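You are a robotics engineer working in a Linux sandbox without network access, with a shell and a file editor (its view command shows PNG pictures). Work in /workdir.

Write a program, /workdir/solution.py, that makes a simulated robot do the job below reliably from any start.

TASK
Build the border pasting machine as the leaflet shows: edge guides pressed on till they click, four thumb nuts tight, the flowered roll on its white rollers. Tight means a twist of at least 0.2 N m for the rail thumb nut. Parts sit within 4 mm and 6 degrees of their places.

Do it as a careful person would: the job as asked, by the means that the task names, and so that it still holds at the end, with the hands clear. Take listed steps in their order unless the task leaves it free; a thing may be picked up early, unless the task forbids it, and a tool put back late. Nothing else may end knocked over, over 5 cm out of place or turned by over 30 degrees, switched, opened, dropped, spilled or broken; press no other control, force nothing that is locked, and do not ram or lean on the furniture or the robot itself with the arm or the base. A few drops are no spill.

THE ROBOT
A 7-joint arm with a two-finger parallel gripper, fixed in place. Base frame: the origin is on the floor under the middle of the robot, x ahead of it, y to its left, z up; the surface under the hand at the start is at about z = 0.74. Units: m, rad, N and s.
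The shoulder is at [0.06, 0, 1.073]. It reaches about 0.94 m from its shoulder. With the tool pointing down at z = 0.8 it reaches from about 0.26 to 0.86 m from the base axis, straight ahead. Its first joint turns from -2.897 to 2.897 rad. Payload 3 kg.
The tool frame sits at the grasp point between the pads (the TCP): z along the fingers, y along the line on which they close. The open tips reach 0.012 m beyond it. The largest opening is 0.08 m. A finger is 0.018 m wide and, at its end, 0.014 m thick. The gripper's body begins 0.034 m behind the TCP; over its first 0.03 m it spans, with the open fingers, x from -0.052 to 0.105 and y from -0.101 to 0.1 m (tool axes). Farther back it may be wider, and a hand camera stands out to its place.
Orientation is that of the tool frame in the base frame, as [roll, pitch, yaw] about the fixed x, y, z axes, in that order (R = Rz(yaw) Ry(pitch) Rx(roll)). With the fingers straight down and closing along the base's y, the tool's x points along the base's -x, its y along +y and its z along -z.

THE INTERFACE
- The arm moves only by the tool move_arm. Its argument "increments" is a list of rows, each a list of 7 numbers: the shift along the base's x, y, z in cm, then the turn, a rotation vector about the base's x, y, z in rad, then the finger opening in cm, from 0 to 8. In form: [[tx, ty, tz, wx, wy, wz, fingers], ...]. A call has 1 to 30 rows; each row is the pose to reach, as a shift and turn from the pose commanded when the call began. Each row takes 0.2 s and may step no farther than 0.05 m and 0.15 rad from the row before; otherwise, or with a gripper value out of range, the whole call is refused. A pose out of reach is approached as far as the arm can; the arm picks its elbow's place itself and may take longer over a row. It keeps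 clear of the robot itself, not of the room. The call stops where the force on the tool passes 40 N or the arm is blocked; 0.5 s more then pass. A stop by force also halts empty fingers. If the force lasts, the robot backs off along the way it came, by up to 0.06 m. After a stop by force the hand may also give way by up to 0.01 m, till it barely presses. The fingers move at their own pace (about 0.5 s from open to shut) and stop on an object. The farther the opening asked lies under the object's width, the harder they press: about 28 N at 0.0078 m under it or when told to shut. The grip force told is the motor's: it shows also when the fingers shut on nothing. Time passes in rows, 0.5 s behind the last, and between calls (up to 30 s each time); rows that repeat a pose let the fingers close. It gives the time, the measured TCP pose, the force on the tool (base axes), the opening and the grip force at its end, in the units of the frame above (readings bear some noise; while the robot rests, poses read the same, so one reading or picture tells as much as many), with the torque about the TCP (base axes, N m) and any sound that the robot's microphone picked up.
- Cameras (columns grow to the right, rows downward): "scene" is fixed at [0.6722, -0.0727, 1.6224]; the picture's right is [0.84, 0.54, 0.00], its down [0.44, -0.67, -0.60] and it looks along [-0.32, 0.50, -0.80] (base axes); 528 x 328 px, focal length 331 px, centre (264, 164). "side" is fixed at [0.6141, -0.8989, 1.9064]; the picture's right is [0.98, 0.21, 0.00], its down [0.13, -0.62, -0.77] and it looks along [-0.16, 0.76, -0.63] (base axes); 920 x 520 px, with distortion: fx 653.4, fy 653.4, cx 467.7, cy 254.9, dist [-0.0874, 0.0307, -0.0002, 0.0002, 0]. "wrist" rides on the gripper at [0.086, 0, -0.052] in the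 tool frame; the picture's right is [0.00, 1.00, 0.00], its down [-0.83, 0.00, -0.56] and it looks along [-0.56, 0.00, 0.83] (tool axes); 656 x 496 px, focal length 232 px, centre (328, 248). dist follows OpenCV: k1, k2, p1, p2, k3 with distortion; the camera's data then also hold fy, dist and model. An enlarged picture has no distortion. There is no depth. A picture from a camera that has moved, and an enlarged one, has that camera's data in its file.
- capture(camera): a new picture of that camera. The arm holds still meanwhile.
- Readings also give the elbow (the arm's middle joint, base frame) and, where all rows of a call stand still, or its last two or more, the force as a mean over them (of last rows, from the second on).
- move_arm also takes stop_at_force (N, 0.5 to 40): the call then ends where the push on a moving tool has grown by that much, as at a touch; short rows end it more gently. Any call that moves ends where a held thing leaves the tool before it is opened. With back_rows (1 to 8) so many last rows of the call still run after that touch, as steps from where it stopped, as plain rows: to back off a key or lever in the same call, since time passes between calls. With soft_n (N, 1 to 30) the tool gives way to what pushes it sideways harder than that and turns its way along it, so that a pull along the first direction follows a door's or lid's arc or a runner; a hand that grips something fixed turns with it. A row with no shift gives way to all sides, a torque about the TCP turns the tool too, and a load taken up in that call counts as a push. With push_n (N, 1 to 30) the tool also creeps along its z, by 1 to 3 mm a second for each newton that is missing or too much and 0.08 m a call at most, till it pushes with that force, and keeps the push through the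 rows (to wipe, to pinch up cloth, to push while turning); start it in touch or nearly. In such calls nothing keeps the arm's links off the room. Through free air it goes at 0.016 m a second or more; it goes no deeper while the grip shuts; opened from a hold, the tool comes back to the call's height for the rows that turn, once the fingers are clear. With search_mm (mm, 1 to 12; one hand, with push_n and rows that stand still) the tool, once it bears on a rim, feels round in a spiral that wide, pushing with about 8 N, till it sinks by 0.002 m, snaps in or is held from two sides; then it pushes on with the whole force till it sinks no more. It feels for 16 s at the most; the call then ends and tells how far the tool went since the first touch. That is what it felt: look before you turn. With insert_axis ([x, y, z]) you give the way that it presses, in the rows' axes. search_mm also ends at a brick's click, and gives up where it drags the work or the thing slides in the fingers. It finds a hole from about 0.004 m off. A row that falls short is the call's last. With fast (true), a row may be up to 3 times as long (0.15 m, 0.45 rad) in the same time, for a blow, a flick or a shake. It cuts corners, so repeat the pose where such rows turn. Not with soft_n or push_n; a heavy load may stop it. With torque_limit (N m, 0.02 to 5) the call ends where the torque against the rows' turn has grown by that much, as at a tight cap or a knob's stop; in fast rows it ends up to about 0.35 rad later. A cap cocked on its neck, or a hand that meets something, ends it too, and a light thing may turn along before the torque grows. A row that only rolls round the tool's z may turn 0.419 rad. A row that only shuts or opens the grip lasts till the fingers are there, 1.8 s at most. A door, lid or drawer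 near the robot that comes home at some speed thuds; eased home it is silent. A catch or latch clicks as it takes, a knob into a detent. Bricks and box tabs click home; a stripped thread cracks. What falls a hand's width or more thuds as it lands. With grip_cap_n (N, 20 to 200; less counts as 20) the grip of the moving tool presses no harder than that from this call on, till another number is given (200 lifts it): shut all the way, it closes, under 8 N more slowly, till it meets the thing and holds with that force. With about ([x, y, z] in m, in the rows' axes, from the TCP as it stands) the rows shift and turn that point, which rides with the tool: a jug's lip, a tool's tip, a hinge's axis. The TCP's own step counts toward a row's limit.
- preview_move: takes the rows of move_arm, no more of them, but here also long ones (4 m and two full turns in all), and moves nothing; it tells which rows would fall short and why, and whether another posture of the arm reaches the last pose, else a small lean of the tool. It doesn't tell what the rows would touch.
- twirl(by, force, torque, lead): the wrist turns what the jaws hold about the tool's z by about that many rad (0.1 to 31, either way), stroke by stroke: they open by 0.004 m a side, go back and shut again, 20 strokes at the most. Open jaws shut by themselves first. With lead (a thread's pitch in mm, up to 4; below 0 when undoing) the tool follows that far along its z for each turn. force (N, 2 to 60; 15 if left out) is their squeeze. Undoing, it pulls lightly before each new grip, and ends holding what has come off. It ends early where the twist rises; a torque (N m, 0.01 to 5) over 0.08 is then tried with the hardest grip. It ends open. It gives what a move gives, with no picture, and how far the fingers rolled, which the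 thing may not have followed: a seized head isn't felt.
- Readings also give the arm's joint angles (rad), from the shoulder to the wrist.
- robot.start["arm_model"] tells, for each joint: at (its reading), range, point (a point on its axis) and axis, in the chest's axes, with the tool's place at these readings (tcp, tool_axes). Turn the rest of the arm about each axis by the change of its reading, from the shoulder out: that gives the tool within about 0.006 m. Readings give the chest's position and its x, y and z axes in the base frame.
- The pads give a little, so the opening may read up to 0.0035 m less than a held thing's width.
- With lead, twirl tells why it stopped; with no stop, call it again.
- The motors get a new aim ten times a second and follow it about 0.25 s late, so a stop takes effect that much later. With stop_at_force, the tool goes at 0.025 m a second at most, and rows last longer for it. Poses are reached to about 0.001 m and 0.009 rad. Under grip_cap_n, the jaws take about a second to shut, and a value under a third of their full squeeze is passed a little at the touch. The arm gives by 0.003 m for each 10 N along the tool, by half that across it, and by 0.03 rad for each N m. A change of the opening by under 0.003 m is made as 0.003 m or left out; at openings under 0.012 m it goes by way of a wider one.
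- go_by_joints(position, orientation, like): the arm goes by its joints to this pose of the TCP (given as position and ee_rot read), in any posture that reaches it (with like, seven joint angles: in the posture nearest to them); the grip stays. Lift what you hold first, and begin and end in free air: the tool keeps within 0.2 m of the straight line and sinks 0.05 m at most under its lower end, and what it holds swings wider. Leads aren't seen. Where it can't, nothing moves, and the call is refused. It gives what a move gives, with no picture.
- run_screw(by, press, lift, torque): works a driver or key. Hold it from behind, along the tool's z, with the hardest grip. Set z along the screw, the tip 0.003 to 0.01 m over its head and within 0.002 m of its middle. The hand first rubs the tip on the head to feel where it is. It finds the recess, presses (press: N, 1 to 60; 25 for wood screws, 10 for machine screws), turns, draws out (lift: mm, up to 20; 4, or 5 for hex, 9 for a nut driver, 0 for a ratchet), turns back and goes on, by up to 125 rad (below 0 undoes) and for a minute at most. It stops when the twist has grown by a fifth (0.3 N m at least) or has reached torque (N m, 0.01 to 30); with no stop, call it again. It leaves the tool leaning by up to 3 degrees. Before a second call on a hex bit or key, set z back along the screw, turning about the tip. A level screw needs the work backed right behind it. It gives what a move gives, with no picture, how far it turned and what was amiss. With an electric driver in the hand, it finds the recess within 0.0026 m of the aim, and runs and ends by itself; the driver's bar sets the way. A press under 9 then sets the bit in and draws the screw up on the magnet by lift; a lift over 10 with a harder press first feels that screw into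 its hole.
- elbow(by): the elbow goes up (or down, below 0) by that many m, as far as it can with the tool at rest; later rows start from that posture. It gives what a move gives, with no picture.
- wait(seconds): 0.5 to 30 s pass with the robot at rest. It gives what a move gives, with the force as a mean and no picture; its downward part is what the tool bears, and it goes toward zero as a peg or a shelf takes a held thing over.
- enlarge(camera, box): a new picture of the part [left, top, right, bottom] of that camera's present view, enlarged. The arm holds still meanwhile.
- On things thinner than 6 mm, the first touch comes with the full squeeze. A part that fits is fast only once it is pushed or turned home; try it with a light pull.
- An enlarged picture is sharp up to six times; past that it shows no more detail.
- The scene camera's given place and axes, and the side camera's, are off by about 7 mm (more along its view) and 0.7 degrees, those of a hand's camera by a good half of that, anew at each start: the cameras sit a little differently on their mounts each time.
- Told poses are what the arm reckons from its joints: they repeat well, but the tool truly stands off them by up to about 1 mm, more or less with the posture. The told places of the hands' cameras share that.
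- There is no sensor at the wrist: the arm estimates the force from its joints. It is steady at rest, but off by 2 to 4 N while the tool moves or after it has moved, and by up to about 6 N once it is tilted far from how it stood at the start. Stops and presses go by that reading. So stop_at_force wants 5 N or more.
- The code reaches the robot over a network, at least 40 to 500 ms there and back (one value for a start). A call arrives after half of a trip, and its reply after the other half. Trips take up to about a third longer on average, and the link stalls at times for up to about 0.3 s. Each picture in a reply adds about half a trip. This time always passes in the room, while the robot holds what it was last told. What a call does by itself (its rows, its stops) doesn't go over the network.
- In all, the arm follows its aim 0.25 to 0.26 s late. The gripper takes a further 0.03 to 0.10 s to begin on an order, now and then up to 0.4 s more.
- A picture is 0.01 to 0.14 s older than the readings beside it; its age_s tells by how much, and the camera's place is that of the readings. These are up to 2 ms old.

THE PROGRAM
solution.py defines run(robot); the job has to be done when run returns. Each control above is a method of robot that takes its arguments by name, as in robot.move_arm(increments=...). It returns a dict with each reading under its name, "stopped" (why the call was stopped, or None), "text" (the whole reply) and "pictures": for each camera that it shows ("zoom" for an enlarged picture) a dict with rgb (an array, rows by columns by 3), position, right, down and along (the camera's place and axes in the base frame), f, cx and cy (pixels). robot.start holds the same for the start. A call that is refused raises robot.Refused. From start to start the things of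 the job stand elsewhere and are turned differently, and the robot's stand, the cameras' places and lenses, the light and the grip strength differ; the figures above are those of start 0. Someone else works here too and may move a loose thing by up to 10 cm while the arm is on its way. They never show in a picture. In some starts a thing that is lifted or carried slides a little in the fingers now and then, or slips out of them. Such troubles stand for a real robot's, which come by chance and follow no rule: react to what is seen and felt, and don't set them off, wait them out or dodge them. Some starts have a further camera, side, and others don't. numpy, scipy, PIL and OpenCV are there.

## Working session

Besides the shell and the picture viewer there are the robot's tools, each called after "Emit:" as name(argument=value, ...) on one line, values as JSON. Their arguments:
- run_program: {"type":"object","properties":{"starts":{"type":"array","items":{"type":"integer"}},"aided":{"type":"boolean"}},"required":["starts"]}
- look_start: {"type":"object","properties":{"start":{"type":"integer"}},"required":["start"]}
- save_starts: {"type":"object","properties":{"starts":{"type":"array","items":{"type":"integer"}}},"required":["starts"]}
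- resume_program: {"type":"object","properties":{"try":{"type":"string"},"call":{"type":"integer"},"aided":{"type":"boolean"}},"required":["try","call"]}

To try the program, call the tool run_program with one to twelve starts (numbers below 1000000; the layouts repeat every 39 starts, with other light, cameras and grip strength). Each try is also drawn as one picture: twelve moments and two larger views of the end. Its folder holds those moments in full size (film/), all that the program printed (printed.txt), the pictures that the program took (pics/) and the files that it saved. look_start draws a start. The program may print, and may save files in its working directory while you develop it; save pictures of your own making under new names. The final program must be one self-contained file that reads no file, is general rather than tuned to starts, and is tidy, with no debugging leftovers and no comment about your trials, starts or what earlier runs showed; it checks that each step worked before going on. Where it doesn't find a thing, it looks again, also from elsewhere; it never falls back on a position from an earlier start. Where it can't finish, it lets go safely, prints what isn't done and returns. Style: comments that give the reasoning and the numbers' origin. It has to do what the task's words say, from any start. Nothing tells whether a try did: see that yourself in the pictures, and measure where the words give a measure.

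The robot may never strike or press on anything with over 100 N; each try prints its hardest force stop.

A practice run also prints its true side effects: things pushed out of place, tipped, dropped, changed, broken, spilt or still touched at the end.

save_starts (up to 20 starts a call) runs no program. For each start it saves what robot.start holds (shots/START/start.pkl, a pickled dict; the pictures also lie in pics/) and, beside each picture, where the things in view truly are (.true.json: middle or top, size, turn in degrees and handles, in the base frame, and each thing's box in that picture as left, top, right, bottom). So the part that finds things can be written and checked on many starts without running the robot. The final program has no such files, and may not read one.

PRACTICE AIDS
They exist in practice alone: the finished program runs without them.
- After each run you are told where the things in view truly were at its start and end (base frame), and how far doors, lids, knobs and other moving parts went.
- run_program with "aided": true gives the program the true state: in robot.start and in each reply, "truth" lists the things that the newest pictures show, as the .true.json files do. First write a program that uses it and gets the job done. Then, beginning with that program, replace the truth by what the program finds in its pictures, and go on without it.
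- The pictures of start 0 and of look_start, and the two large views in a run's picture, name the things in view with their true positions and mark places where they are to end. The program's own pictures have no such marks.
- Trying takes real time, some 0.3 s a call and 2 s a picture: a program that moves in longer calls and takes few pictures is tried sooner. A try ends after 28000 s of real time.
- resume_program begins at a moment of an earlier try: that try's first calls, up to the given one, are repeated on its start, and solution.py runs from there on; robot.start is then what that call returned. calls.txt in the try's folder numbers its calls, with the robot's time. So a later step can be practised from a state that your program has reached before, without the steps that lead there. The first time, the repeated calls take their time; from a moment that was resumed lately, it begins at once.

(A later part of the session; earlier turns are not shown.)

Emit:
run_program(starts=[1,2,3,4,5,6,7,9])

```text
start 1: the simulator could not run this start; take another

start 2: the program ran to its end; ended at 774 s after 383 calls; force stops 0; side effects: none; picture: runs/025_start2/film.png
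truly, at the start (base frame, m): pasting machine frame middle [0.438, 0.56, 0.789], turned -42.0 degrees; ribbed paste roller middle [0.081, 0.746, 0.776], turned -41.0 degrees; press roller middle [0.125, 0.707, 0.764], turned -41.0 degrees; idler roller middle [0.161, 0.676, 0.762], turned -41.0 degrees; idler roller middle [0.195, 0.645, 0.762], turned -41.0 degrees; wiper bar middle [0.237, 0.586, 0.761], turned 137.0 degrees; flowered border roll middle [0.205, 0.829, 0.773], turned -41.0 degrees; paste trough middle [0.706, 0.381, 0.76], turned 27.0 degrees; keeper rail middle [0.57, 0.276, 0.76], turned -51.0 degrees; keeper rail middle [0.604, 0.304, 0.76], turned -51.0 degrees; edge guide middle [0.287, 0.753, 0.755], turned -71.0 degrees; edge guide middle [0.35, 0.724, 0.755], turned -40.0 degrees; rail thumb nut middle [0.73, 0.27, 0.755], turned 47.0 degrees; rail thumb nut middle [0.594, 0.457, 0.755], turned -19.0 degrees; rail thumb nut middle [0.562, 0.178, 0.755], turned 45.0 degrees; rail thumb nut middle [0.481, 0.292, 0.755], turned -49.0 degrees
truly, at the end (base frame, m): pasting machine frame middle [0.439, 0.56, 0.789], turned -42.0 degrees; ribbed paste roller middle [0.475, 0.527, 0.783], turned -43.0 degrees; press roller middle [0.456, 0.545, 0.803], turned -43.0 degrees; idler roller middle [0.374, 0.62, 0.79], turned -43.0 degrees; idler roller middle [0.405, 0.591, 0.79], turned -42.0 degrees; wiper bar middle [0.495, 0.509, 0.798], turned 137.0 degrees; flowered border roll middle [0.205, 0.829, 0.773], turned -41.0 degrees; paste trough middle [0.477, 0.526, 0.763], turned -43.0 degrees; keeper rail middle [0.57, 0.276, 0.76], turned -51.0 degrees; keeper rail middle [0.604, 0.304, 0.76], turned -51.0 degrees; edge guide middle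 [0.391, 0.532, 0.802], turned 155.0 degrees; edge guide middle [0.35, 0.724, 0.756], turned -40.0 degrees; rail thumb nut middle [0.73, 0.27, 0.755], turned 47.0 degrees; rail thumb nut middle [0.594, 0.457, 0.755], turned -19.0 degrees; rail thumb nut middle [0.562, 0.178, 0.755], turned 45.0 degrees; rail thumb nut middle [0.481, 0.292, 0.755], turned -49.0 degrees
Stopped: the edge guide could not be built in. Not built in: edge guide, rail, rail, thumb nut, thumb nut, thumb nut, thumb nut, flowered roll
calls 383 real 1134 s

start 3: the program ran to its end; ended at 863 s after 408 calls; force stops 0; side effects: none; picture: runs/025_start3/film.png
truly, at the start (base frame, m): pasting machine frame middle [0.462, 0.499, 0.789], turned -46.0 degrees; ribbed paste roller middle [0.136, 0.741, 0.776], turned -46.0 degrees; press roller middle [0.176, 0.699, 0.764], turned -46.0 degrees; idler roller middle [0.209, 0.665, 0.762], turned -46.0 degrees; idler roller middle [0.241, 0.632, 0.762], turned -46.0 degrees; wiper bar middle [0.275, 0.597, 0.764], turned -46.0 degrees; flowered border roll middle [0.266, 0.814, 0.773], turned -46.0 degrees; paste trough middle [0.793, 0.3, 0.76], turned -139.0 degrees; keeper rail middle [0.633, 0.228, 0.76], turned -43.0 degrees; keeper rail middle [0.663, 0.26, 0.76], turned -43.0 degrees; edge guide middle [0.326, 0.795, 0.755], turned 77.0 degrees; edge guide middle [0.343, 0.739, 0.755], turned -95.0 degrees; rail thumb nut middle [0.493, 0.263, 0.755], turned 129.0 degrees; rail thumb nut middle [0.577, 0.213, 0.755], turned -43.0 degrees; rail thumb nut middle [0.604, 0.407, 0.753], turned -135.0 degrees; rail thumb nut middle [0.669, 0.315, 0.755], turned 64.0 degrees
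truly, at the end (base frame, m): pasting machine frame middle [0.462, 0.499, 0.789], turned -46.0 degrees; ribbed paste roller middle [0.498, 0.464, 0.783], turned -46.0 degrees; press roller middle [0.478, 0.483, 0.803], turned -46.0 degrees; idler roller middle [0.401, 0.563, 0.79], turned -46.0 degrees; idler roller middle [0.431, 0.532, 0.79], turned -46.0 degrees; wiper bar middle [0.515, 0.445, 0.798], turned -46.0 degrees; flowered border roll middle [0.267, 0.814, 0.773], turned -46.0 degrees; paste trough middle [0.499, 0.462, 0.763], turned -46.0 degrees; keeper rail middle [0.633, 0.228, 0.76], turned -43.0 degrees; keeper rail middle [0.663, 0.26, 0.76], turned -43.0 degrees; edge guide middle [0.326, 0.795, 0.756], turned 170.0 degrees; edge guide middle [0.413, 0.474, 0.802], turned 175.0 degrees; rail thumb nut middle [0.493, 0.263, 0.755], turned 129.0 degrees; rail thumb nut middle [0.577, 0.213, 0.755], turned -43.0 degrees; rail thumb nut middle [0.604, 0.407, 0.753], turned -135.0 degrees; rail thumb nut middle [0.669, 0.315, 0.755], turned 64.0 degrees
Stopped: the edge guide could not be built in. Not built in: edge guide, rail, rail, thumb nut, thumb nut, thumb nut, thumb nut, flowered roll
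calls 408 real 997 s

start 4: the program ran to its end; ended at 2108 s after 812 calls; force stops 0; side effects: none; picture: runs/025_start4/film.png
truly, at the start (base frame, m): pasting machine frame middle [0.392, 0.426, 0.789], turned 46.0 degrees; ribbed paste roller middle [0.057, 0.63, 0.776], turned -42.0 degrees; press roller middle [0.1, 0.591, 0.764], turned -42.0 degrees; idler roller middle [0.136, 0.559, 0.762], turned -42.0 degrees; idler roller middle [0.17, 0.528, 0.762], turned -42.0 degrees; wiper bar middle [0.206, 0.496, 0.764], turned -42.0 degrees; flowered border roll middle [0.182, 0.712, 0.773], turned -42.0 degrees; paste trough middle [0.68, 0.245, 0.76], turned 24.0 degrees; keeper rail middle [0.547, 0.186, 0.76], turned -45.0 degrees; keeper rail middle [0.577, 0.216, 0.76], turned -45.0 degrees; edge guide middle [0.301, 0.709, 0.747], turned -123.0 degrees; edge guide middle [0.317, 0.578, 0.755], turned -37.0 degrees; rail thumb nut middle [0.597, 0.326, 0.755], turned -171.0 degrees; rail thumb nut middle [0.544, 0.302, 0.755], turned -134.0 degrees; rail thumb nut middle [0.558, 0.372, 0.755], turned -155.0 degrees; rail thumb nut middle [0.519, 0.128, 0.755], turned -16.0 degrees
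truly, at the end (base frame, m): pasting machine frame middle [0.392, 0.426, 0.789], turned 46.0 degrees; ribbed paste roller middle [0.426, 0.462, 0.783], turned 46.0 degrees; press roller middle [0.408, 0.443, 0.803], turned 46.0 degrees; idler roller middle [0.331, 0.362, 0.79], turned 46.0 degrees; idler roller middle [0.36, 0.393, 0.79], turned 46.0 degrees; wiper bar middle [0.444, 0.481, 0.798], turned 46.0 degrees; flowered border roll middle [0.345, 0.378, 0.815], turned 46.0 degrees; paste trough middle [0.427, 0.464, 0.763], turned 46.0 degrees; keeper rail middle [0.342, 0.474, 0.819], turned -134.0 degrees; keeper rail middle [0.442, 0.377, 0.819], turned -134.0 degrees; edge guide middle [0.343, 0.451, 0.802], turned 140.0 degrees; edge guide middle [0.419, 0.377, 0.802], turned -42.0 degrees; rail thumb nut middle [0.261, 0.39, 0.83], turned 163.0 degrees; rail thumb nut middle [0.523, 0.461, 0.83], turned -157.0 degrees; rail thumb nut middle [0.422, 0.558, 0.83], turned 150.0 degrees; rail thumb nut middle [0.362, 0.293, 0.83], turned -17.0 degrees
The machine is built.
calls 812 real 2540 s

start 5: the program ran to its end; ended at 2262 s after 804 calls; force stops 0; side effects: none; picture: runs/025_start5/film.png
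truly, at the start (base frame, m): pasting machine frame middle [0.399, 0.504, 0.789], turned -54.0 degrees; ribbed paste roller middle [0.031, 0.695, 0.776], turned -48.0 degrees; press roller middle [0.069, 0.652, 0.764], turned -48.0 degrees; idler roller middle [0.101, 0.616, 0.762], turned -48.0 degrees; idler roller middle [0.132, 0.582, 0.762], turned -48.0 degrees; wiper bar middle [0.164, 0.546, 0.764], turned -48.0 degrees; flowered border roll middle [0.164, 0.764, 0.773], turned -48.0 degrees; paste trough middle [0.645, 0.283, 0.76], turned -147.0 degrees; keeper rail middle [0.503, 0.2, 0.76], turned -45.0 degrees; keeper rail middle [0.534, 0.23, 0.76], turned -45.0 degrees; edge guide middle [0.254, 0.668, 0.755], turned -51.0 degrees; edge guide middle [0.307, 0.665, 0.755], turned -119.0 degrees; rail thumb nut middle [0.438, 0.182, 0.755], turned 129.0 degrees; rail thumb nut middle [0.561, 0.37, 0.755], turned 102.0 degrees; rail thumb nut middle [0.404, 0.233, 0.755], turned 167.0 degrees; rail thumb nut middle [0.572, 0.075, 0.751], turned 0.0 degrees
truly, at the end (base frame, m): pasting machine frame middle [0.398, 0.504, 0.789], turned -54.0 degrees; ribbed paste roller middle [0.428, 0.464, 0.783], turned 126.0 degrees; press roller middle [0.412, 0.486, 0.803], turned 126.0 degrees; idler roller middle [0.346, 0.575, 0.79], turned -54.0 degrees; idler roller middle [0.371, 0.541, 0.79], turned -54.0 degrees; wiper bar middle [0.444, 0.443, 0.798], turned -54.0 degrees; flowered border roll middle [0.359, 0.558, 0.815], turned -54.0 degrees; paste trough middle [0.43, 0.463, 0.763], turned 126.0 degrees; keeper rail middle [0.455, 0.546, 0.819], turned -54.0 degrees; keeper rail middle [0.342, 0.463, 0.819], turned -54.0 degrees; edge guide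 middle [0.346, 0.485, 0.802], turned 44.0 degrees; edge guide middle [0.432, 0.548, 0.802], turned 42.0 degrees; rail thumb nut middle [0.273, 0.556, 0.83], turned 169.0 degrees; rail thumb nut middle [0.386, 0.639, 0.83], turned 114.0 degrees; rail thumb nut middle [0.411, 0.369, 0.83], turned -178.0 degrees; rail thumb nut middle [0.523, 0.452, 0.83], turned 133.0 degrees
The machine is built.
calls 804 real 2714 s

start 6: the program ran to its end; ended at 2221 s after 948 calls; force stops 0; side effects: none; picture: runs/025_start6/film.png
truly, at the start (base frame, m): pasting machine frame middle [0.384, 0.433, 0.789], turned 141.0 degrees; ribbed paste roller middle [0.113, 0.703, 0.776], turned -47.0 degrees; press roller middle [0.153, 0.661, 0.764], turned -47.0 degrees; idler roller middle [0.185, 0.626, 0.762], turned -47.0 degrees; idler roller middle [0.217, 0.592, 0.762], turned -47.0 degrees; wiper bar middle [0.249, 0.557, 0.764], turned -47.0 degrees; flowered border roll middle [0.245, 0.774, 0.773], turned -47.0 degrees; paste trough middle [0.634, 0.309, 0.76], turned -43.0 degrees; keeper rail middle [0.553, 0.194, 0.76], turned -43.0 degrees; keeper rail middle [0.583, 0.226, 0.76], turned -43.0 degrees; edge guide middle [0.375, 0.623, 0.751], turned -95.0 degrees; edge guide middle [0.13, 0.78, 0.751], turned 84.0 degrees; rail thumb nut middle [0.572, 0.115, 0.755], turned -66.0 degrees; rail thumb nut middle [0.686, 0.187, 0.755], turned 149.0 degrees; rail thumb nut middle [0.624, 0.064, 0.749], turned -125.0 degrees; rail thumb nut middle [0.719, 0.242, 0.755], turned 64.0 degrees
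truly, at the end (base frame, m): pasting machine frame middle [0.384, 0.432, 0.789], turned 141.0 degrees; ribbed paste roller middle [0.346, 0.464, 0.783], turned -39.0 degrees; press roller middle [0.366, 0.447, 0.803], turned -39.0 degrees; idler roller middle [0.453, 0.377, 0.79], turned -39.0 degrees; idler roller middle [0.419, 0.403, 0.79], turned -39.0 degrees; wiper bar middle [0.325, 0.48, 0.798], turned -39.0 degrees; flowered border roll middle [0.437, 0.391, 0.815], turned -39.0 degrees; paste trough middle [0.345, 0.464, 0.763], turned 141.0 degrees; keeper rail middle [0.428, 0.487, 0.819], turned -39.0 degrees; keeper rail middle [0.341, 0.377, 0.819], turned -39.0 degrees; edge guide middle [0.43, 0.463, 0.802], turned -160.0 degrees; edge guide middle [0.363, 0.381, 0.802], turned -159.0 degrees; rail thumb nut middle [0.43, 0.305, 0.83], turned -29.0 degrees; rail thumb nut middle [0.337, 0.559, 0.83], turned -170.0 degrees; rail thumb nut middle [0.25, 0.45, 0.83], turned -162.0 degrees; rail thumb nut middle [0.518, 0.414, 0.83], turned 94.0 degrees
The machine is built.
calls 948 real 2664 s

start 7: the program ran to its end; ended at 901 s after 387 calls; force stops 1, the hardest at 40 N; side effects: none; picture: runs/025_start7/film.png
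truly, at the start (base frame, m): pasting machine frame middle [0.475, 0.475, 0.789], turned -153.0 degrees; ribbed paste roller middle [0.147, 0.741, 0.776], turned -53.0 degrees; press roller middle [0.183, 0.695, 0.764], turned -53.0 degrees; idler roller middle [0.212, 0.657, 0.762], turned -53.0 degrees; idler roller middle [0.239, 0.62, 0.762], turned -53.0 degrees; wiper bar middle [0.268, 0.582, 0.764], turned -53.0 degrees; flowered border roll middle [0.286, 0.799, 0.773], turned -53.0 degrees; paste trough middle [0.769, 0.301, 0.76], turned -137.0 degrees; keeper rail middle [0.614, 0.234, 0.76], turned -44.0 degrees; keeper rail middle [0.644, 0.265, 0.76], turned -44.0 degrees; edge guide middle [0.403, 0.791, 0.748], turned -127.0 degrees; edge guide middle [0.379, 0.701, 0.755], turned 82.0 degrees; rail thumb nut middle [0.619, 0.402, 0.755], turned 14.0 degrees; rail thumb nut middle [0.652, 0.437, 0.755], turned 159.0 degrees; rail thumb nut middle [0.594, 0.123, 0.747], turned -144.0 degrees; rail thumb nut middle [0.533, 0.258, 0.755], turned 15.0 degrees
truly, at the end (base frame, m): pasting machine frame middle [0.475, 0.475, 0.789], turned -153.0 degrees; ribbed paste roller middle [0.431, 0.452, 0.783], turned -153.0 degrees; press roller middle [0.455, 0.464, 0.803], turned 27.0 degrees; idler roller middle [0.553, 0.516, 0.79], turned 27.0 degrees; idler roller middle [0.516, 0.497, 0.79], turned 28.0 degrees; wiper bar middle [0.407, 0.441, 0.798], turned 27.0 degrees; flowered border roll middle [0.284, 0.794, 0.773], turned -53.0 degrees; paste trough middle [0.429, 0.452, 0.763], turned -152.0 degrees; keeper rail middle [0.614, 0.234, 0.76], turned -44.0 degrees; keeper rail middle [0.644, 0.265, 0.76], turned -44.0 degrees; edge guide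 middle [0.403, 0.791, 0.748], turned -127.0 degrees; edge guide middle [0.465, 0.529, 0.802], turned 7.0 degrees; rail thumb nut middle [0.619, 0.402, 0.755], turned 14.0 degrees; rail thumb nut middle [0.652, 0.437, 0.755], turned 159.0 degrees; rail thumb nut middle [0.594, 0.123, 0.747], turned -144.0 degrees; rail thumb nut middle [0.533, 0.258, 0.755], turned 15.0 degrees
Stopped: the edge guide could not be built in. Not built in: edge guide, rail, rail, thumb nut, thumb nut, thumb nut, thumb nut, flowered roll
calls 387 real 1100 s

start 9: the program ran to its end; ended at 1063 s after 506 calls; force stops 0; side effects: none; picture: runs/025_start9/film.png
truly, at the start (base frame, m): pasting machine frame middle [0.428, 0.471, 0.789], turned -155.0 degrees; ribbed paste roller middle [0.096, 0.678, 0.776], turned -42.0 degrees; press roller middle [0.138, 0.639, 0.764], turned -42.0 degrees; idler roller middle [0.174, 0.606, 0.762], turned -42.0 degrees; idler roller middle [0.208, 0.575, 0.762], turned -42.0 degrees; wiper bar middle [0.243, 0.543, 0.764], turned -42.0 degrees; flowered border roll middle [0.221, 0.759, 0.773], turned -42.0 degrees; paste trough middle [0.74, 0.34, 0.76], turned 38.0 degrees; keeper rail middle [0.567, 0.215, 0.76], turned -45.0 degrees; keeper rail middle [0.597, 0.246, 0.76], turned -45.0 degrees; edge guide middle [0.194, 0.807, 0.755], turned 164.0 degrees; edge guide middle [0.237, 0.468, 0.747], turned -35.0 degrees; rail thumb nut middle [0.455, 0.202, 0.747], turned -131.0 degrees; rail thumb nut middle [0.694, 0.231, 0.755], turned 120.0 degrees; rail thumb nut middle [0.55, 0.358, 0.755], turned 80.0 degrees; rail thumb nut middle [0.578, 0.076, 0.747], turned -49.0 degrees
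truly, at the end (base frame, m): pasting machine frame middle [0.428, 0.471, 0.789], turned -155.0 degrees; ribbed paste roller middle [0.383, 0.451, 0.783], turned 25.0 degrees; press roller middle [0.407, 0.462, 0.803], turned 25.0 degrees; idler roller middle [0.508, 0.509, 0.79], turned 25.0 degrees; idler roller middle [0.47, 0.491, 0.79], turned 25.0 degrees; wiper bar middle [0.359, 0.44, 0.798], turned 25.0 degrees; flowered border roll middle [0.224, 0.755, 0.773], turned -42.0 degrees; paste trough middle [0.381, 0.45, 0.763], turned 25.0 degrees; keeper rail middle [0.567, 0.215, 0.76], turned -45.0 degrees; keeper rail middle [0.597, 0.246, 0.76], turned -45.0 degrees; edge guide middle [0.196, 0.804, 0.756], turned 74.0 degrees; edge guide middle [0.237, 0.468, 0.747], turned -35.0 degrees; rail thumb nut middle [0.455, 0.202, 0.747], turned -131.0 degrees; rail thumb nut middle [0.694, 0.231, 0.755], turned 120.0 degrees; rail thumb nut middle [0.55, 0.358, 0.755], turned 80.0 degrees; rail thumb nut middle [0.578, 0.076, 0.747], turned -49.0 degrees
Stopped: the edge guide could not be built in. Not built in: edge guide, edge guide, rail, rail, thumb nut, thumb nut, thumb nut, thumb nut, flowered roll
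calls 506 real 1157 s
```

```bash
cd /workdir && python digest.py 025
```

```text
025_start1 thumb nut: no thumb nut  Stopped: the thumb nut could n |  {} boards 2 fixtures 3  grip 31.9 tw [0.38]
   minq {'check_part': (0.11, 'blue', '321'), 'grip': (0.75, '7', '449'), 'fit_frame': (0.24, 'green', '498'), 'check_seat': (0.76, 'black', '258')}
  s2 slid pic218 q=0.89 d=[0.5, 0.1, 3.0] r=[0.0, 3.1, -0.0] w=3.0
  s6 edge guide: the edge guide is not where it was
  s7 edge guide: the edge guide has slid too far in the fingers
  s7 edge guide: the arm was held up on its way (None)
  s7 edge guide: the frame is not where it was
  s11 thumb nut: no thumb nut was found that the fingers can get at
  s11 thumb nut: no thumb nut was found that the fingers can get at
  s11 thumb nut: no thumb nut was found that the fingers can get at
  ... 10 more
025_start2 Stopped: the edge guide  calls 383 real 1134 s |  {} boards 2 fixtures 3  grip  tw []
   minq {'check_part': (0.86, 'white', '145'), 'grip': (0.76, '6', '359'), 'fit_frame': (0.79, 'green', '154'), 'check_seat': (0.68, 'black', '261')}
  s7 edge guide: no edge guide was found that the fingers can get at
  s7 edge guide: no edge guide was found that the fingers can get at
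  s7 edge guide: no edge guide was found that the fingers can get at
  s7 edge guide: no edge guide was found that the fingers can get at
  s7 edge guide: no edge guide was found that the fingers can get at
  s7 edge guide: no edge guide was found that the fingers can get at
  s7 edge guide: no edge guide was found that the fingers can get at
  s7 edge guide: no edge guide was found that the fingers can get at
  ... 5 more
025_start3 Stopped: the edge guide  calls 408 real 997 s |  {} boards 2 fixtures 3  grip  tw []
   minq {'check_part': (0.53, 'blue', '327'), 'grip': (0.68, '4', '281'), 'fit_frame': (0.73, 'green', '231'), 'check_seat': (0.73, 'blue', '407')}
  s6 edge guide: the edge guide is not where it was
  s7 edge guide: no edge guide was found that the fingers can get at
  s7 edge guide: no edge guide was found that the fingers can get at
  s7 edge guide: no edge guide was found that the fingers can get at
  s7 edge guide: no edge guide was found that the fingers can get at
  s7 edge guide: no edge guide was found that the fingers can get at
  s7 edge guide: no edge guide was found that the fingers can get at
  s7 edge guide: no edge guide was found that the fingers can get at
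  ... 6 more
025_start4 The machine is built. calls 812 real 2540 s |  {} boards 2 fixtures 3  grip 24.8 tw [0.38, 0.43, 0.35, 0.36]
   minq {'check_part': (0.28, 'white', '142'), 'grip': (0.78, '6', '371'), 'fit_frame': (0.75, 'green', '607'), 'check_seat': (0.64, 'black', '294')}
  s0 trough: the trough is not where it was
  s0 trough: the trough is not where it was
  s0 trough: the trough is not where it was
025_start5 The machine is built. calls 804 real 2714 s |  {} boards 2 fixtures 3  grip 28.5 tw [0.27, 0.37, 0.32, 0.4]
   minq {'check_part': (0.72, 'brass', '603'), 'grip': (0.77, '3', '244'), 'fit_frame': (0.71, 'green', '733'), 'check_seat': (0.75, 'black', '263')}
  s7 edge guide: the arm was held up on its way (None)
  s7 slid pic456 q=0.81 d=[1.8, -0.5, -0.2] r=[-0.2, 5.9, 0.0] w=14.0
025_start6 The machine is built. calls 948 real 2664 s |  {} boards 2 fixtures 3  grip 41.0 tw [0.45, 0.58, 0.49, 0.39]
   minq {'check_part': (0.66, 'brass', '864'), 'grip': (0.72, '3', '336'), 'fit_frame': (0.6, 'green', '877'), 'check_seat': (0.7, 'black', '347')}
  s2 slid pic220 q=0.81 d=[1.1, -0.5, -7.3] r=[-0.7, -0.1, -0.0] w=3.0
  s2 wiper: the wiper has slid too far in the fingers
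  s2 slid pic224 q=0.89 d=[-0.6, 0.3, 4.7] r=[0.1, 0.9, -0.0] w=3.0
  s2 slid pic254 q=0.85 d=[0.8, -0.4, -6.3] r=[-0.7, -0.9, 0.1] w=3.0
  s2 wiper: the wiper has slid too far in the fingers
  s2 slid pic266 q=0.87 d=[-0.4, 0.0, 3.5] r=[0.4, 0.5, -0.0] w=3.0
  s2 slid pic274 q=0.84 d=[0.5, -0.1, -4.2] r=[-0.1, -0.4, -0.1] w=3.0
  s2 slid pic297 q=0.85 d=[-1.6, -0.3, -8.2] r=[-0.2, -10.2, 0.5] w=3.0
  ... 8 more
025_start7 Stopped: the edge guide  calls 387 real 1100 s |  {} boards 2 fixtures 3  grip  tw []
   minq {'check_part': (0.72, 'blue', '355'), 'grip': (0.76, '6', '361'), 'fit_frame': (0.79, 'green', '154'), 'check_seat': (0.74, 'black', '257')}
  s6 slid pic361 q=0.76 d=[2.1, -0.1, -0.4] r=[0.1, 6.9, -0.0] w=14.0
  s6 search
  s7 edge guide: no edge guide was found that the fingers can get at
  s7 edge guide: no edge guide was found that the fingers can get at
  s7 edge guide: no edge guide was found that the fingers can get at
  s7 edge guide: no edge guide was found that the fingers can get at
  s7 edge guide: no edge guide was found that the fingers can get at
  s7 edge guide: no edge guide was found that the fingers can get at
  ... 7 more
025_start9 Stopped: the edge guide  calls 506 real 1157 s |  {} boards 2 fixtures 3  grip  tw []
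   minq {'check_part': (0.9, 'black', '235'), 'grip': (0.76, '3', '249'), 'fit_frame': (0.77, 'green', '152'), 'check_seat': (0.74, 'black', '259')}
  s0 slid pic157 q=0.77 d=[0.6, -0.1, 7.0] r=[-0.2, 4.9, 0.2] w=2.2
  s6 edge guide: the edge guide could not be reached by the fingers
  s6 edge guide: the edge guide could not be reached by the fingers
  s6 edge guide: the edge guide could not be reached by the fingers
  s6 edge guide: the edge guide could not be reached by the fingers
  s6 edge guide: the edge guide could not be reached by the fingers
  s6 edge guide: the edge guide could not be reached by the fingers
  s6 edge guide: the edge guide could not be reached by the fingers
  ... 6 more
```

```bash
cd /workdir && for s in 1 5; do echo "--- $s"; sed -n '/== step 6/,/== step 8/p' runs/025_start$s/log.txt | grep -v "check_seat\|press" | cut -c1-170; done; sed -n '/== step 10/,$p' runs/025_start1/log.txt | grep -v "fingers can get" | cut -c1-150 | tail -8; ls runs/025_start1 | head -30
```

```text
--- 1
== step 6 edge guide from call 318
edge guide g3.4 [3.3 x10 y-10 o20] [0.5 x0 y65 o23] halt0 daring 0.0 call 318 1s at [301.0, 790.0, 755.0]
   fit check_part blue pic321 n=1 q=0.11 d=[1.2, 4.6, 3.2] r=[-0.2, -0.1, 1.0]
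edge guide: the edge guide is not where it was
   fit recognise blue pic327 n=2 q=0.17 d=[-0.0, 0.0, -0.0] r=[-0.6, 0.5, -0.1]
   fit recognise blue pic339 n=2 q=0.90 d=[-0.0, 0.0, -0.0] r=[-0.6, 2.4, -0.0]
edge guide g3.4 [3.9 x-10 y-11 o20] [0.4 x0 y65 o23] halt0 daring 0.0 call 339 1s at [423.0, 546.0, 756.0]
   fit check_part blue pic343 n=1 q=0.90 d=[0.1, 1.0, -0.3] r=[0.5, -0.4, 0.4]
   fit check_part blue pic346 n=2 q=0.90 d=[0.4, 0.8, -0.3] r=[0.5, -0.3, 0.4]
   grip pic352 q=0.88 d=[-1.4, -1.2, -0.2] r=[0.2, 0.6, 0.8] w=13.3
   grip pic355 q=0.81 d=[0.7, 0.1, 2.0] r=[-0.3, 2.7, -1.1] w=13.3
   lowered [-0.0, -0.2, 0.4] F [1.9, -1.7, 0.7]
   fit recognise blue pic365 n=2 q=0.83 d=[0.0, -0.0, -0.0] r=[-0.2, 0.0, 22.2]
edge guide g0.0 [0.1 x0 y0 o23] [0.9 x0 y0 o23] seat daring 0.0 call 365 0s at [307.0, 568.0, 762.0]
   fit check_part blue pic368 n=1 q=0.85 d=[0.2, 2.3, -0.5] r=[4.7, 2.1, -0.0]
   fit check_part blue pic371 n=2 q=0.86 d=[0.2, 0.9, 0.1] r=[0.2, -0.0, -0.3]
   grip pic377 q=0.82 d=[0.5, -0.3, -0.7] r=[-0.8, -0.3, -0.0] w=14.1
   fit fit_frame green pic380 n=1 q=0.82 d=[-0.7, -0.8, 0.0] r=[0.0, -0.1, 0.1]
   fit fit_frame green pic383 n=2 q=0.82 d=[-0.4, 0.5, 0.1] r=[0.0, -0.2, -0.0]
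   grip pic385 q=0.89 d=[0.1, 0.0, -0.1] r=[0.1, -0.0, 0.0] w=14.1
   lowered [-0.4, 0.3, 1.7] F [-0.8, -0.6, 4.4]
   #397 move_arm rows=3 {} t=760 z=811.2 F=[-1.3, -1.6, 0.4] w=14.4 q3=0.20 stopped in row 3: the force on the tool passed its limit at 40 N (the readings are from af 
   #402 move_arm rows=9 {'stop_at_force': 7.0} t=769 z=829.9 F=[-0.5, -1.1, 0.8] w=0.0 q3=0.21 stopped in row 9: the force on the tool changed by as much as was asked; th
   #408 move_arm rows=3 {} t=776 z=828.5 F=[-4.6, -5.1, 20.0] w=0.0 q3=0.21  ['heard: snap']
   fit fit_frame green pic416 n=2 q=0.82 d=[-0.1, -0.2, 0.0] r=[-0.1, -0.2, -0.1]
== step 7 edge guide from call 416
edge guide g5.8 [3.2 x0 y-10 o33] [0.0 x0 y20 o36] halt1 daring 0.0 call 416 3s at [263.0, 780.0, 748.0]
   fit check_part blue pic419 n=1 q=0.92 d=[-0.7, -0.6, 0.0] r=[0.3, 0.1, 0.4]
   fit check_part blue pic422 n=2 q=0.89 d=[-0.9, -0.4, -0.1] r=[0.2, 0.1, 0.7]
   grip pic428 q=0.88 d=[-0.0, -0.3, -0.8] r=[2.2, 0.1, -2.7] w=27.4
   grip pic431 q=0.89 d=[-0.0, 0.0, 0.0] r=[-0.0, 0.1, -0.1] w=27.4
   lowered [0.3, 0.3, 0.8] F [1.2, -0.5, 2.0]
   #435 move_arm rows=7 {'fast': True} t=823 z=766.1 F=[0.6, -10.6, 1.9] w=58.5 q3=0.59  
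   #437 move_arm rows=5 {} t=826 z=768.9 F=[-0.1, -0.3, -0.1] w=20.4 q3=0.61 stopped in row 3: the force on the tool passed its limit at 56 N (the readings are from af 
   grip pic441 q=0.79 d=[1.0, 0.1, -0.3] r=[0.0, -0.7, 1.5] w=13.7
   grip pic445 q=0.77 d=[0.4, -0.0, -0.2] r=[0.0, 0.3, 0.1] w=13.7
edge guide: the edge guide has slid too far in the fingers
edge guide g0.0 [0.0 x4 y74 o6] [0.3 x-2 y-1 o23] halt1 daring 0.0 call 446 10s at [380.0, 537.0, 756.0]
   grip pic449 q=0.75 d=[-0.0, 0.0, 0.0] r=[-0.0, 0.0, -0.0] w=13.7
edge guide: the arm was held up on its way (None)
edge guide g0.0 [0.0 x24 y59 o6] [0.3 x-2 y-1 o23] halt1 daring 0.0 call 451 4s at [380.0, 537.0, 756.0]
   grip pic454 q=0.77 d=[0.2, -0.0, -0.1] r=[-0.0, 0.1, -0.0] w=13.7
   grip pic458 q=0.85 d=[-0.5, 0.0, 0.3] r=[-0.0, -0.2, -0.0] w=13.7
   lowered [-0.7, 0.3, 0.1] F [0.4, 1.0, 1.0]
   #462 move_arm rows=3 {'fast': True} t=871 z=755.9 F=[-0.2, 0.4, -0.1] w=57.7 q3=0.72  
   grip pic468 q=0.87 d=[-0.2, -0.0, 0.5] r=[0.1, -0.8, 0.2] w=13.7
   grip pic472 q=0.90 d=[0.1, 0.0, -0.1] r=[-0.1, -0.1, -0.2] w=13.7
   lowered [-0.6, 0.0, 0.1] F [1.1, -0.7, 0.0]
   #480 elbow rows=0 {'by': 0.3} t=903 z=861.0 F=[0.3, -0.3, -0.5] w=23.7 q3=0.15  
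   fit recognise blue pic483 n=2 q=0.85 d=[-0.0, -0.0, 0.0] r=[-0.1, 0.0, 17.2]
edge guide g0.0 [0.0 x0 y0 o27] [0.9 x0 y0 o23] seat daring 0.0 call 483 0s at [309.0, 570.0, 762.0]
   fit check_part blue pic486 n=1 q=0.87 d=[0.4, 1.9, -0.3] r=[4.5, 1.2, -0.0]
   fit check_part blue pic489 n=2 q=0.82 d=[0.3, 0.8, 0.3] r=[0.9, 0.1, -0.1]
   grip pic495 q=0.81 d=[-0.4, 0.1, -0.7] r=[0.2, -0.1, -0.0] w=14.1
   fit fit_frame green pic498 n=1 q=0.24 d=[-0.7, 3.5, -0.0] r=[-0.0, -0.0, -1.5]
edge guide: the frame is not where it was
edge guide g0.0 [0.0 x0 y7 o6] [1.3 x0 y0 o20] seat daring 0.0 call 502 0s at [310.0, 571.0, 762.0]
   grip pic505 q=0.90 d=[0.0, -0.0, 0.0] r=[-0.0, -0.0, 0.0] w=14.1
   fit fit_frame green pic508 n=1 q=0.86 d=[0.4, -1.2, 0.1] r=[-0.0, -0.1, 0.0]
   grip pic510 q=0.88 d=[0.1, 0.0, -0.0] r=[-0.0, 0.2, -0.0] w=14.1
   lowered [0.1, 0.0, 1.7] F [0.1, 0.1, 2.7]
   #517 move_arm rows=3 {} t=966 z=810.9 F=[-4.2, -3.0, 14.0] w=14.1 q3=-0.21  ['heard: snap']
   fit fit_frame green pic526 n=2 q=0.86 d=[0.7, -0.4, -0.0] r=[-0.1, -0.1, -0.0]
== step 8 rail from call 526
--- 5
== step 6 edge guide from call 323
edge guide g1.0 [0.3 x-1 y0 o40] [0.0 x0 y0 o36] halt1 daring 0.0 call 323 10s at [254.0, 668.0, 756.0]
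   fit check_part blue pic326 n=1 q=0.93 d=[-0.4, -0.4, 0.3] r=[0.4, 0.3, 0.1]
   fit check_part blue pic329 n=2 q=0.93 d=[-0.5, -0.3, 0.2] r=[0.2, 0.2, 0.2]
   grip pic335 q=0.84 d=[-0.2, 0.0, -0.0] r=[0.1, 0.0, -0.8] w=27.4
   grip pic338 q=0.89 d=[-0.6, 0.0, 0.4] r=[0.1, 0.0, -0.2] w=27.4
   lowered [-0.2, 0.6, 0.1] F [0.1, -0.6, 0.8]
   #342 move_arm rows=7 {'fast': True} t=792 z=764.5 F=[-0.2, -0.9, -0.6] w=57.6 q3=0.36  
   grip pic348 q=0.87 d=[0.3, 0.1, -0.1] r=[0.2, 1.4, 0.4] w=13.7
   grip pic351 q=0.90 d=[-0.0, -0.0, -0.0] r=[0.0, -0.0, 0.0] w=13.7
   lowered [0.0, -0.1, 0.2] F [-1.4, -0.1, -0.6]
   fit recognise blue pic361 n=2 q=0.87 d=[-0.0, -0.0, 0.0] r=[0.0, -0.0, 8.9]
edge guide g0.0 [0.0 x0 y0 o27] [1.0 x0 y0 o23] seat daring 0.0 call 361 0s at [132.0, 577.0, 762.0]
   fit check_part blue pic364 n=1 q=0.84 d=[-0.4, 1.3, -0.6] r=[5.9, 3.2, -0.0]
   fit check_part blue pic367 n=2 q=0.85 d=[0.3, 0.1, 0.1] r=[0.0, 0.0, 0.0]
   grip pic373 q=0.84 d=[0.3, 0.5, -0.3] r=[-0.1, 0.1, -0.0] w=14.0
   fit fit_frame green pic376 n=1 q=0.83 d=[-0.2, -0.3, 0.0] r=[0.0, -0.0, -0.0]
   fit fit_frame green pic379 n=2 q=0.84 d=[0.1, 0.1, 0.1] r=[0.0, -0.0, 0.0]
   grip pic381 q=0.84 d=[0.1, 0.0, -0.0] r=[-0.1, 0.0, -0.0] w=14.0
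   lowered [-0.0, 0.2, 1.6] F [-0.3, -0.5, 4.6]
   #387 move_arm rows=3 {} t=886 z=811.6 F=[-4.1, -6.4, 18.1] w=14.0 q3=-0.13  ['heard: snap']
   fit fit_frame green pic396 n=2 q=0.86 d=[0.2, -0.0, 0.0] r=[0.0, -0.1, -0.0]
== step 7 edge guide from call 396
edge guide g1.7 [2.5 x-1 y-10 o36] [0.0 x0 y0 o36] halt1 daring 0.0 call 396 8s at [307.0, 665.0, 755.0]
   fit check_part blue pic399 n=1 q=0.94 d=[-0.5, 0.2, 0.4] r=[0.5, -0.3, 0.3]
   fit check_part blue pic402 n=2 q=0.92 d=[-0.5, 0.2, 0.3] r=[0.2, -0.1, 0.3]
   grip pic408 q=0.91 d=[0.0, -0.1, 0.3] r=[0.2, -0.0, -0.3] w=27.4
   grip pic412 q=0.91 d=[-0.0, -0.0, 0.0] r=[0.1, 0.0, -0.0] w=27.4
   lowered [-0.1, 0.1, 0.3] F [0.4, 1.6, 0.7]
   #416 move_arm rows=7 {'fast': True} t=950 z=763.7 F=[0.5, 0.3, 0.8] w=57.6 q3=0.43  
   grip pic422 q=0.85 d=[0.1, -0.4, -0.4] r=[-0.2, -0.4, -0.5] w=13.7
edge guide: the arm was held up on its way (None)
edge guide g0.0 [0.0 x-28 y43 o6] [0.1 x1 y56 o23] halt0 daring 0.0 call 426 1s at [151.0, 558.0, 756.0]
   grip pic429 q=0.92 d=[0.0, -0.0, 0.0] r=[0.0, 0.2, 0.1] w=13.7
   #430 elbow rows=0 {'by': 0.3} t=981 z=881.2 F=[1.8, 1.2, 1.5] w=13.7 q3=0.85  
   grip pic434 q=0.90 d=[-0.1, -0.0, 0.1] r=[0.0, 0.0, 0.1] w=13.7
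   lowered [-0.0, 0.0, 0.8] F [-1.2, 0.2, 0.1]
   fit recognise blue pic444 n=2 q=0.86 d=[-0.0, 0.0, -0.0] r=[-0.0, 0.0, 5.8]
edge guide g0.0 [0.0 x0 y0 o27] [1.0 x0 y0 o23] seat daring 0.0 call 444 0s at [148.0, 560.0, 762.0]
   fit check_part blue pic447 n=1 q=0.84 d=[-0.8, 1.4, -0.5] r=[5.1, 3.7, -0.0]
   fit check_part blue pic450 n=2 q=0.76 d=[-0.9, 1.2, 0.2] r=[4.7, 3.7, -0.0]
   grip pic456 q=0.81 d=[1.8, -0.5, -0.2] r=[-0.2, 5.9, 0.0] w=14.0
   fit fit_frame green pic459 n=1 q=0.82 d=[-0.3, -0.0, -0.1] r=[0.0, -0.0, 0.0]
   fit fit_frame green pic462 n=2 q=0.84 d=[0.1, 0.1, -0.1] r=[0.0, -0.0, -0.0]
   grip pic464 q=0.79 d=[0.1, -0.0, -0.0] r=[-0.0, 0.2, 0.0] w=14.0
   #466 move_arm rows=24 {'stop_at_force': 7.0} t=1064 z=813.5 F=[1.1, -0.7, 1.0] w=14.0 q3=-0.17 stopped in row 24: the force on the tool changed by as much as was asked
   lowered [-0.3, 0.1, 1.6] F [1.1, -0.7, 1.0]
   #470 move_arm rows=3 {} t=1070 z=811.5 F=[-0.6, -4.7, 12.7] w=13.7 q3=-0.17  ['heard: snap']
   fit fit_frame green pic479 n=2 q=0.86 d=[0.2, -0.0, -0.0] r=[0.0, -0.0, -0.0]
== step 8 rail from call 479
   #610 twirl rows=0 {'by': 31, 'lead': 1.0, 'torque': 0.25} t=1174 z=842.0 F=[0.4, 0.0, -0.8] w=39.2 q3=-0.21  ['mean force: [0.44, -0.04, -0.74]', '
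   #611 twirl rows=0 {'by': 31, 'lead': 1.0, 'torque': 0.25} t=1234 z=840.6 F=[0.4, 1.1, 0.0] w=40.0 q3=-0.14  ['mean force: [0.35, 1.17, 0.02]', 'sto
   #612 twirl rows=0 {'by': 31, 'lead': 1.0, 'torque': 0.25} t=1268 z=839.4 F=[0.9, 1.4, -0.5] w=38.5 q3=0.05 the twist at the wrist rose to the torqu
   tighten -0.09 [0.04, 0.14, 0.19, 0.22, 0.29, 0.14, 0.11, 0.0, 0.04, -0.05, -0.02, -0.01, -0.08, 0.05, 0.13, 0.11] 31.9
   fit fit_frame green pic644 n=2 q=0.80 d=[-0.6, -1.0, 0.0] r=[-0.0, -0.1, -0.1]
   fit check_seat brass pic644 n=2 q=0.81 d=[-0.0, 0.3, -0.2] r=[-0.7, 0.3, -0.0]
== step 11 thumb nut from call 644
Stopped: the thumb nut could not be built in. Not built in: thumb nut, thumb nut, thumb nut, flowered roll
log.txt
pics
printed.txt
solution.py
tools.pkl
w_1.pkl
w_10.pkl
w_11.pkl
w_2.pkl
w_3.pkl
w_4.pkl
w_5.pkl
w_6.pkl
w_7.pkl
w_8.pkl
w_9.pkl
w_stock.pkl
```

```bash
cd /workdir && echo "--- 3"; sed -n '/== step 6/,/== step 8/p' runs/025_start3/log.txt | uniq | cut -c1-170 | head -30; echo "--- 9"; sed -n '/== step 6/,/== step 8/p' runs/025_start9/log.txt | cut -c1-170 | head -16; echo "--- 4"; sed -n '/== step 0/,/== step 1 /p' runs/025_start4/log.txt | cut -c1-170 | head -30
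```

```text
--- 3
== step 6 edge guide from call 321
edge guide g2.0 [4.9 x0 y-31 o20] [0.1 x-1 y55 o23] halt0 daring 0.0 call 321 4s at [343.0, 739.0, 754.0]
   fit check_part blue pic324 n=1 q=0.93 d=[0.1, 0.0, -0.3] r=[-0.8, 0.1, 0.1]
   fit check_part blue pic327 n=2 q=0.53 d=[0.1, -0.1, 0.0] r=[-1.0, 0.1, 0.2]
edge guide: the edge guide is not where it was
   fit recognise blue pic334 n=2 q=0.20 d=[-0.1, 0.1, -0.3] r=[0.3, 3.6, -4.4]
   fit recognise blue pic346 n=2 q=0.88 d=[-0.1, -0.1, 0.2] r=[-26.4, 18.0, -0.1]
edge guide g2.0 [4.4 x0 y-30 o20] [0.1 x-1 y55 o23] halt0 daring 0.0 call 346 3s at [287.0, 766.0, 755.0]
   fit check_part blue pic349 n=1 q=0.92 d=[-0.1, 0.2, -0.2] r=[0.3, 0.4, -0.1]
   fit check_part blue pic352 n=2 q=0.90 d=[-0.1, 0.2, -0.0] r=[0.2, 0.3, -0.1]
   grip pic358 q=0.87 d=[-0.3, 0.1, 0.8] r=[-0.0, 2.0, -0.0] w=13.6
   grip pic361 q=0.90 d=[0.2, 0.0, -0.2] r=[-0.2, -0.1, -0.3] w=13.6
   lowered [0.1, 0.7, 0.2] F [-0.2, -2.4, -0.6]
   fit recognise blue pic371 n=2 q=0.82 d=[-0.0, 0.0, -0.1] r=[-0.0, 0.0, 4.3]
edge guide g0.0 [0.1 x0 y0 o27] [1.0 x0 y0 o23] seat daring 0.0 call 371 0s at [270.0, 505.0, 753.0]
   fit check_part blue pic374 n=1 q=0.87 d=[0.9, 0.8, 0.1] r=[4.4, -3.0, 0.0]
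   fit check_part blue pic377 n=2 q=0.87 d=[0.2, -0.2, 0.5] r=[0.1, -0.0, -0.0]
   grip pic383 q=0.87 d=[0.2, 0.2, -0.1] r=[0.1, -0.1, 0.0] w=14.0
   fit fit_frame green pic386 n=1 q=0.78 d=[-0.2, 0.1, -0.2] r=[-0.0, -0.0, -0.0]
   fit fit_frame green pic389 n=2 q=0.77 d=[-0.1, 0.1, -0.3] r=[0.0, -0.1, -0.0]
   grip pic391 q=0.80 d=[0.3, -0.0, -0.3] r=[-0.1, -0.3, -0.0] w=14.0
   #393 move_arm rows=24 {'stop_at_force': 7.0} t=810 z=812.6 F=[-0.2, -1.3, 1.3] w=14.0 q3=-0.07 stopped in row 24: the force on the tool changed by as much as was asked
   lowered [-0.0, 0.2, 1.6] F [-0.2, -1.3, 1.3]
   #398 move_arm rows=3 {} t=817 z=810.7 F=[-3.1, -7.5, 17.4] w=14.0 q3=-0.07  ['heard: snap']
   fit fit_frame green pic407 n=2 q=0.80 d=[-0.1, -0.0, -0.0] r=[-0.0, -0.1, 0.0]
   fit check_seat blue pic407 n=2 q=0.73 d=[-0.2, -0.3, 0.3] r=[-0.2, 0.4, 0.0]
== step 7 edge guide from call 407
edge guide: no edge guide was found that the fingers can get at
Stopped: the edge guide could not be built in. Not built in: edge guide, rail, rail, thumb nut, thumb nut, thumb nut, thumb nut, flowered roll
calls 408 real 997 s
--- 9
== step 6 edge guide from call 319
edge guide g0.0 [1.8 x0 y0 o40] [0.5 x0 y0 o36] halt1 daring 0.0 call 319 4s at [237.0, 468.0, 748.0]
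   fit check_part blue pic323 n=1 q=0.93 d=[-0.3, 0.1, 0.0] r=[0.4, -0.3, 0.1]
   fit check_part blue pic326 n=2 q=0.94 d=[-0.3, 0.2, -0.1] r=[0.3, -0.2, 0.3]
   #328 move_arm rows=15 {'stop_at_force': 7.0} t=630 z=759.8 F=[-0.2, 0.0, 2.6] w=40.0 q3=-0.02 stopped in row 13: the force on the tool changed by as much as was asked;
edge guide: the edge guide could not be reached by the fingers
   fit recognise blue pic335 n=2 q=0.91 d=[-0.0, -0.0, 0.0] r=[0.3, 0.5, 0.0]
edge guide g0.0 [2.0 x0 y0 o40] [0.5 x0 y0 o36] halt1 daring 0.0 call 335 4s at [237.0, 468.0, 748.0]
   fit check_part blue pic339 n=1 q=0.92 d=[-0.7, 0.4, -0.1] r=[0.5, -0.3, 0.1]
   fit check_part blue pic342 n=2 q=0.94 d=[-0.7, 0.5, -0.4] r=[0.4, -0.3, 0.4]
   #344 move_arm rows=15 {'stop_at_force': 7.0} t=669 z=759.9 F=[-0.8, -0.9, 1.1] w=40.0 q3=-0.03 stopped in row 13: the force on the tool changed by as much as was asked
edge guide: the edge guide could not be reached by the fingers
   fit recognise blue pic351 n=2 q=0.91 d=[-0.0, -0.0, 0.0] r=[0.8, 1.1, -0.0]
edge guide g0.0 [2.0 x0 y0 o40] [0.5 x0 y0 o36] halt1 daring 0.0 call 351 6s at [237.0, 468.0, 748.0]
   fit check_part blue pic355 n=1 q=0.93 d=[-0.5, 0.6, 0.0] r=[0.4, -0.3, -0.0]
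   fit check_part blue pic358 n=2 q=0.94 d=[-0.5, 0.7, -0.1] r=[0.4, -0.2, 0.2]
--- 4
== step 0 trough from call 138
   stock {} boards 2 fixtures 3 mount [2.0, 3.9, -4.5, -0.1, 0.2, 0.1]
trough g0.0 [0.1 x0 y0 o15] [0.1 x0 y0 o13] seat daring 0.0 call 138 0s at [680.0, 245.0, 761.0]
   fit check_part white pic142 n=1 q=0.28 d=[0.6, -0.2, -0.5] r=[-0.2, -0.3, -0.1]
trough: the trough is not where it was
   fit recognise white pic149 n=2 q=0.96 d=[-0.0, 0.0, 0.0] r=[-0.0, 0.0, -0.0]
trough g0.0 [0.1 x0 y0 o15] [0.1 x0 y0 o13] seat daring 0.0 call 149 0s at [680.0, 245.0, 761.0]
   fit check_part white pic153 n=1 q=0.28 d=[0.6, -0.3, -0.5] r=[-0.3, -0.3, -0.1]
trough: the trough is not where it was
   fit recognise white pic160 n=2 q=0.96 d=[-0.0, 0.0, 0.0] r=[0.0, -0.0, 0.0]
trough g0.0 [0.1 x0 y0 o15] [0.1 x0 y0 o13] seat daring 0.0 call 160 0s at [680.0, 245.0, 762.0]
   fit check_part white pic164 n=1 q=0.28 d=[0.7, -0.3, -0.5] r=[-0.2, -0.3, -0.1]
trough: the trough is not where it was
   fit recognise white pic171 n=2 q=0.96 d=[0.0, 0.0, 0.0] r=[-0.0, 0.0, 0.0]
trough g0.0 [0.1 x0 y0 o15] [0.1 x0 y0 o13] seat daring 0.0 call 171 0s at [680.0, 245.0, 761.0]
   fit check_part white pic175 n=1 q=0.83 d=[0.7, -0.2, -0.5] r=[-0.2, -0.2, -0.1]
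   fit check_part white pic178 n=2 q=0.87 d=[0.8, -0.7, -0.3] r=[0.2, -0.1, 0.0]
   grip pic184 q=0.89 d=[0.5, -0.6, -0.6] r=[-1.6, -0.1, -0.1] w=2.4
   fit fit_frame green pic187 n=1 q=0.83 d=[0.3, -0.2, 0.0] r=[0.0, -0.0, -0.0]
   fit fit_frame green pic190 n=2 q=0.84 d=[0.0, -0.0, 0.1] r=[0.1, 0.1, -0.0]
   grip pic192 q=0.85 d=[0.2, -0.3, -0.4] r=[0.8, -0.2, 0.3] w=2.4
   lowered [0.2, 0.4, 2.3] F [-1.6, -1.5, 4.3]
   fit fit_frame green pic203 n=2 q=0.84 d=[0.3, 0.1, 0.0] r=[0.1, -0.0, 0.0]
   fit check_seat white pic203 n=2 q=0.93 d=[-0.5, 0.2, 1.6] r=[0.1, -0.0, 0.2]
== step 1 paste roller from call 203
```

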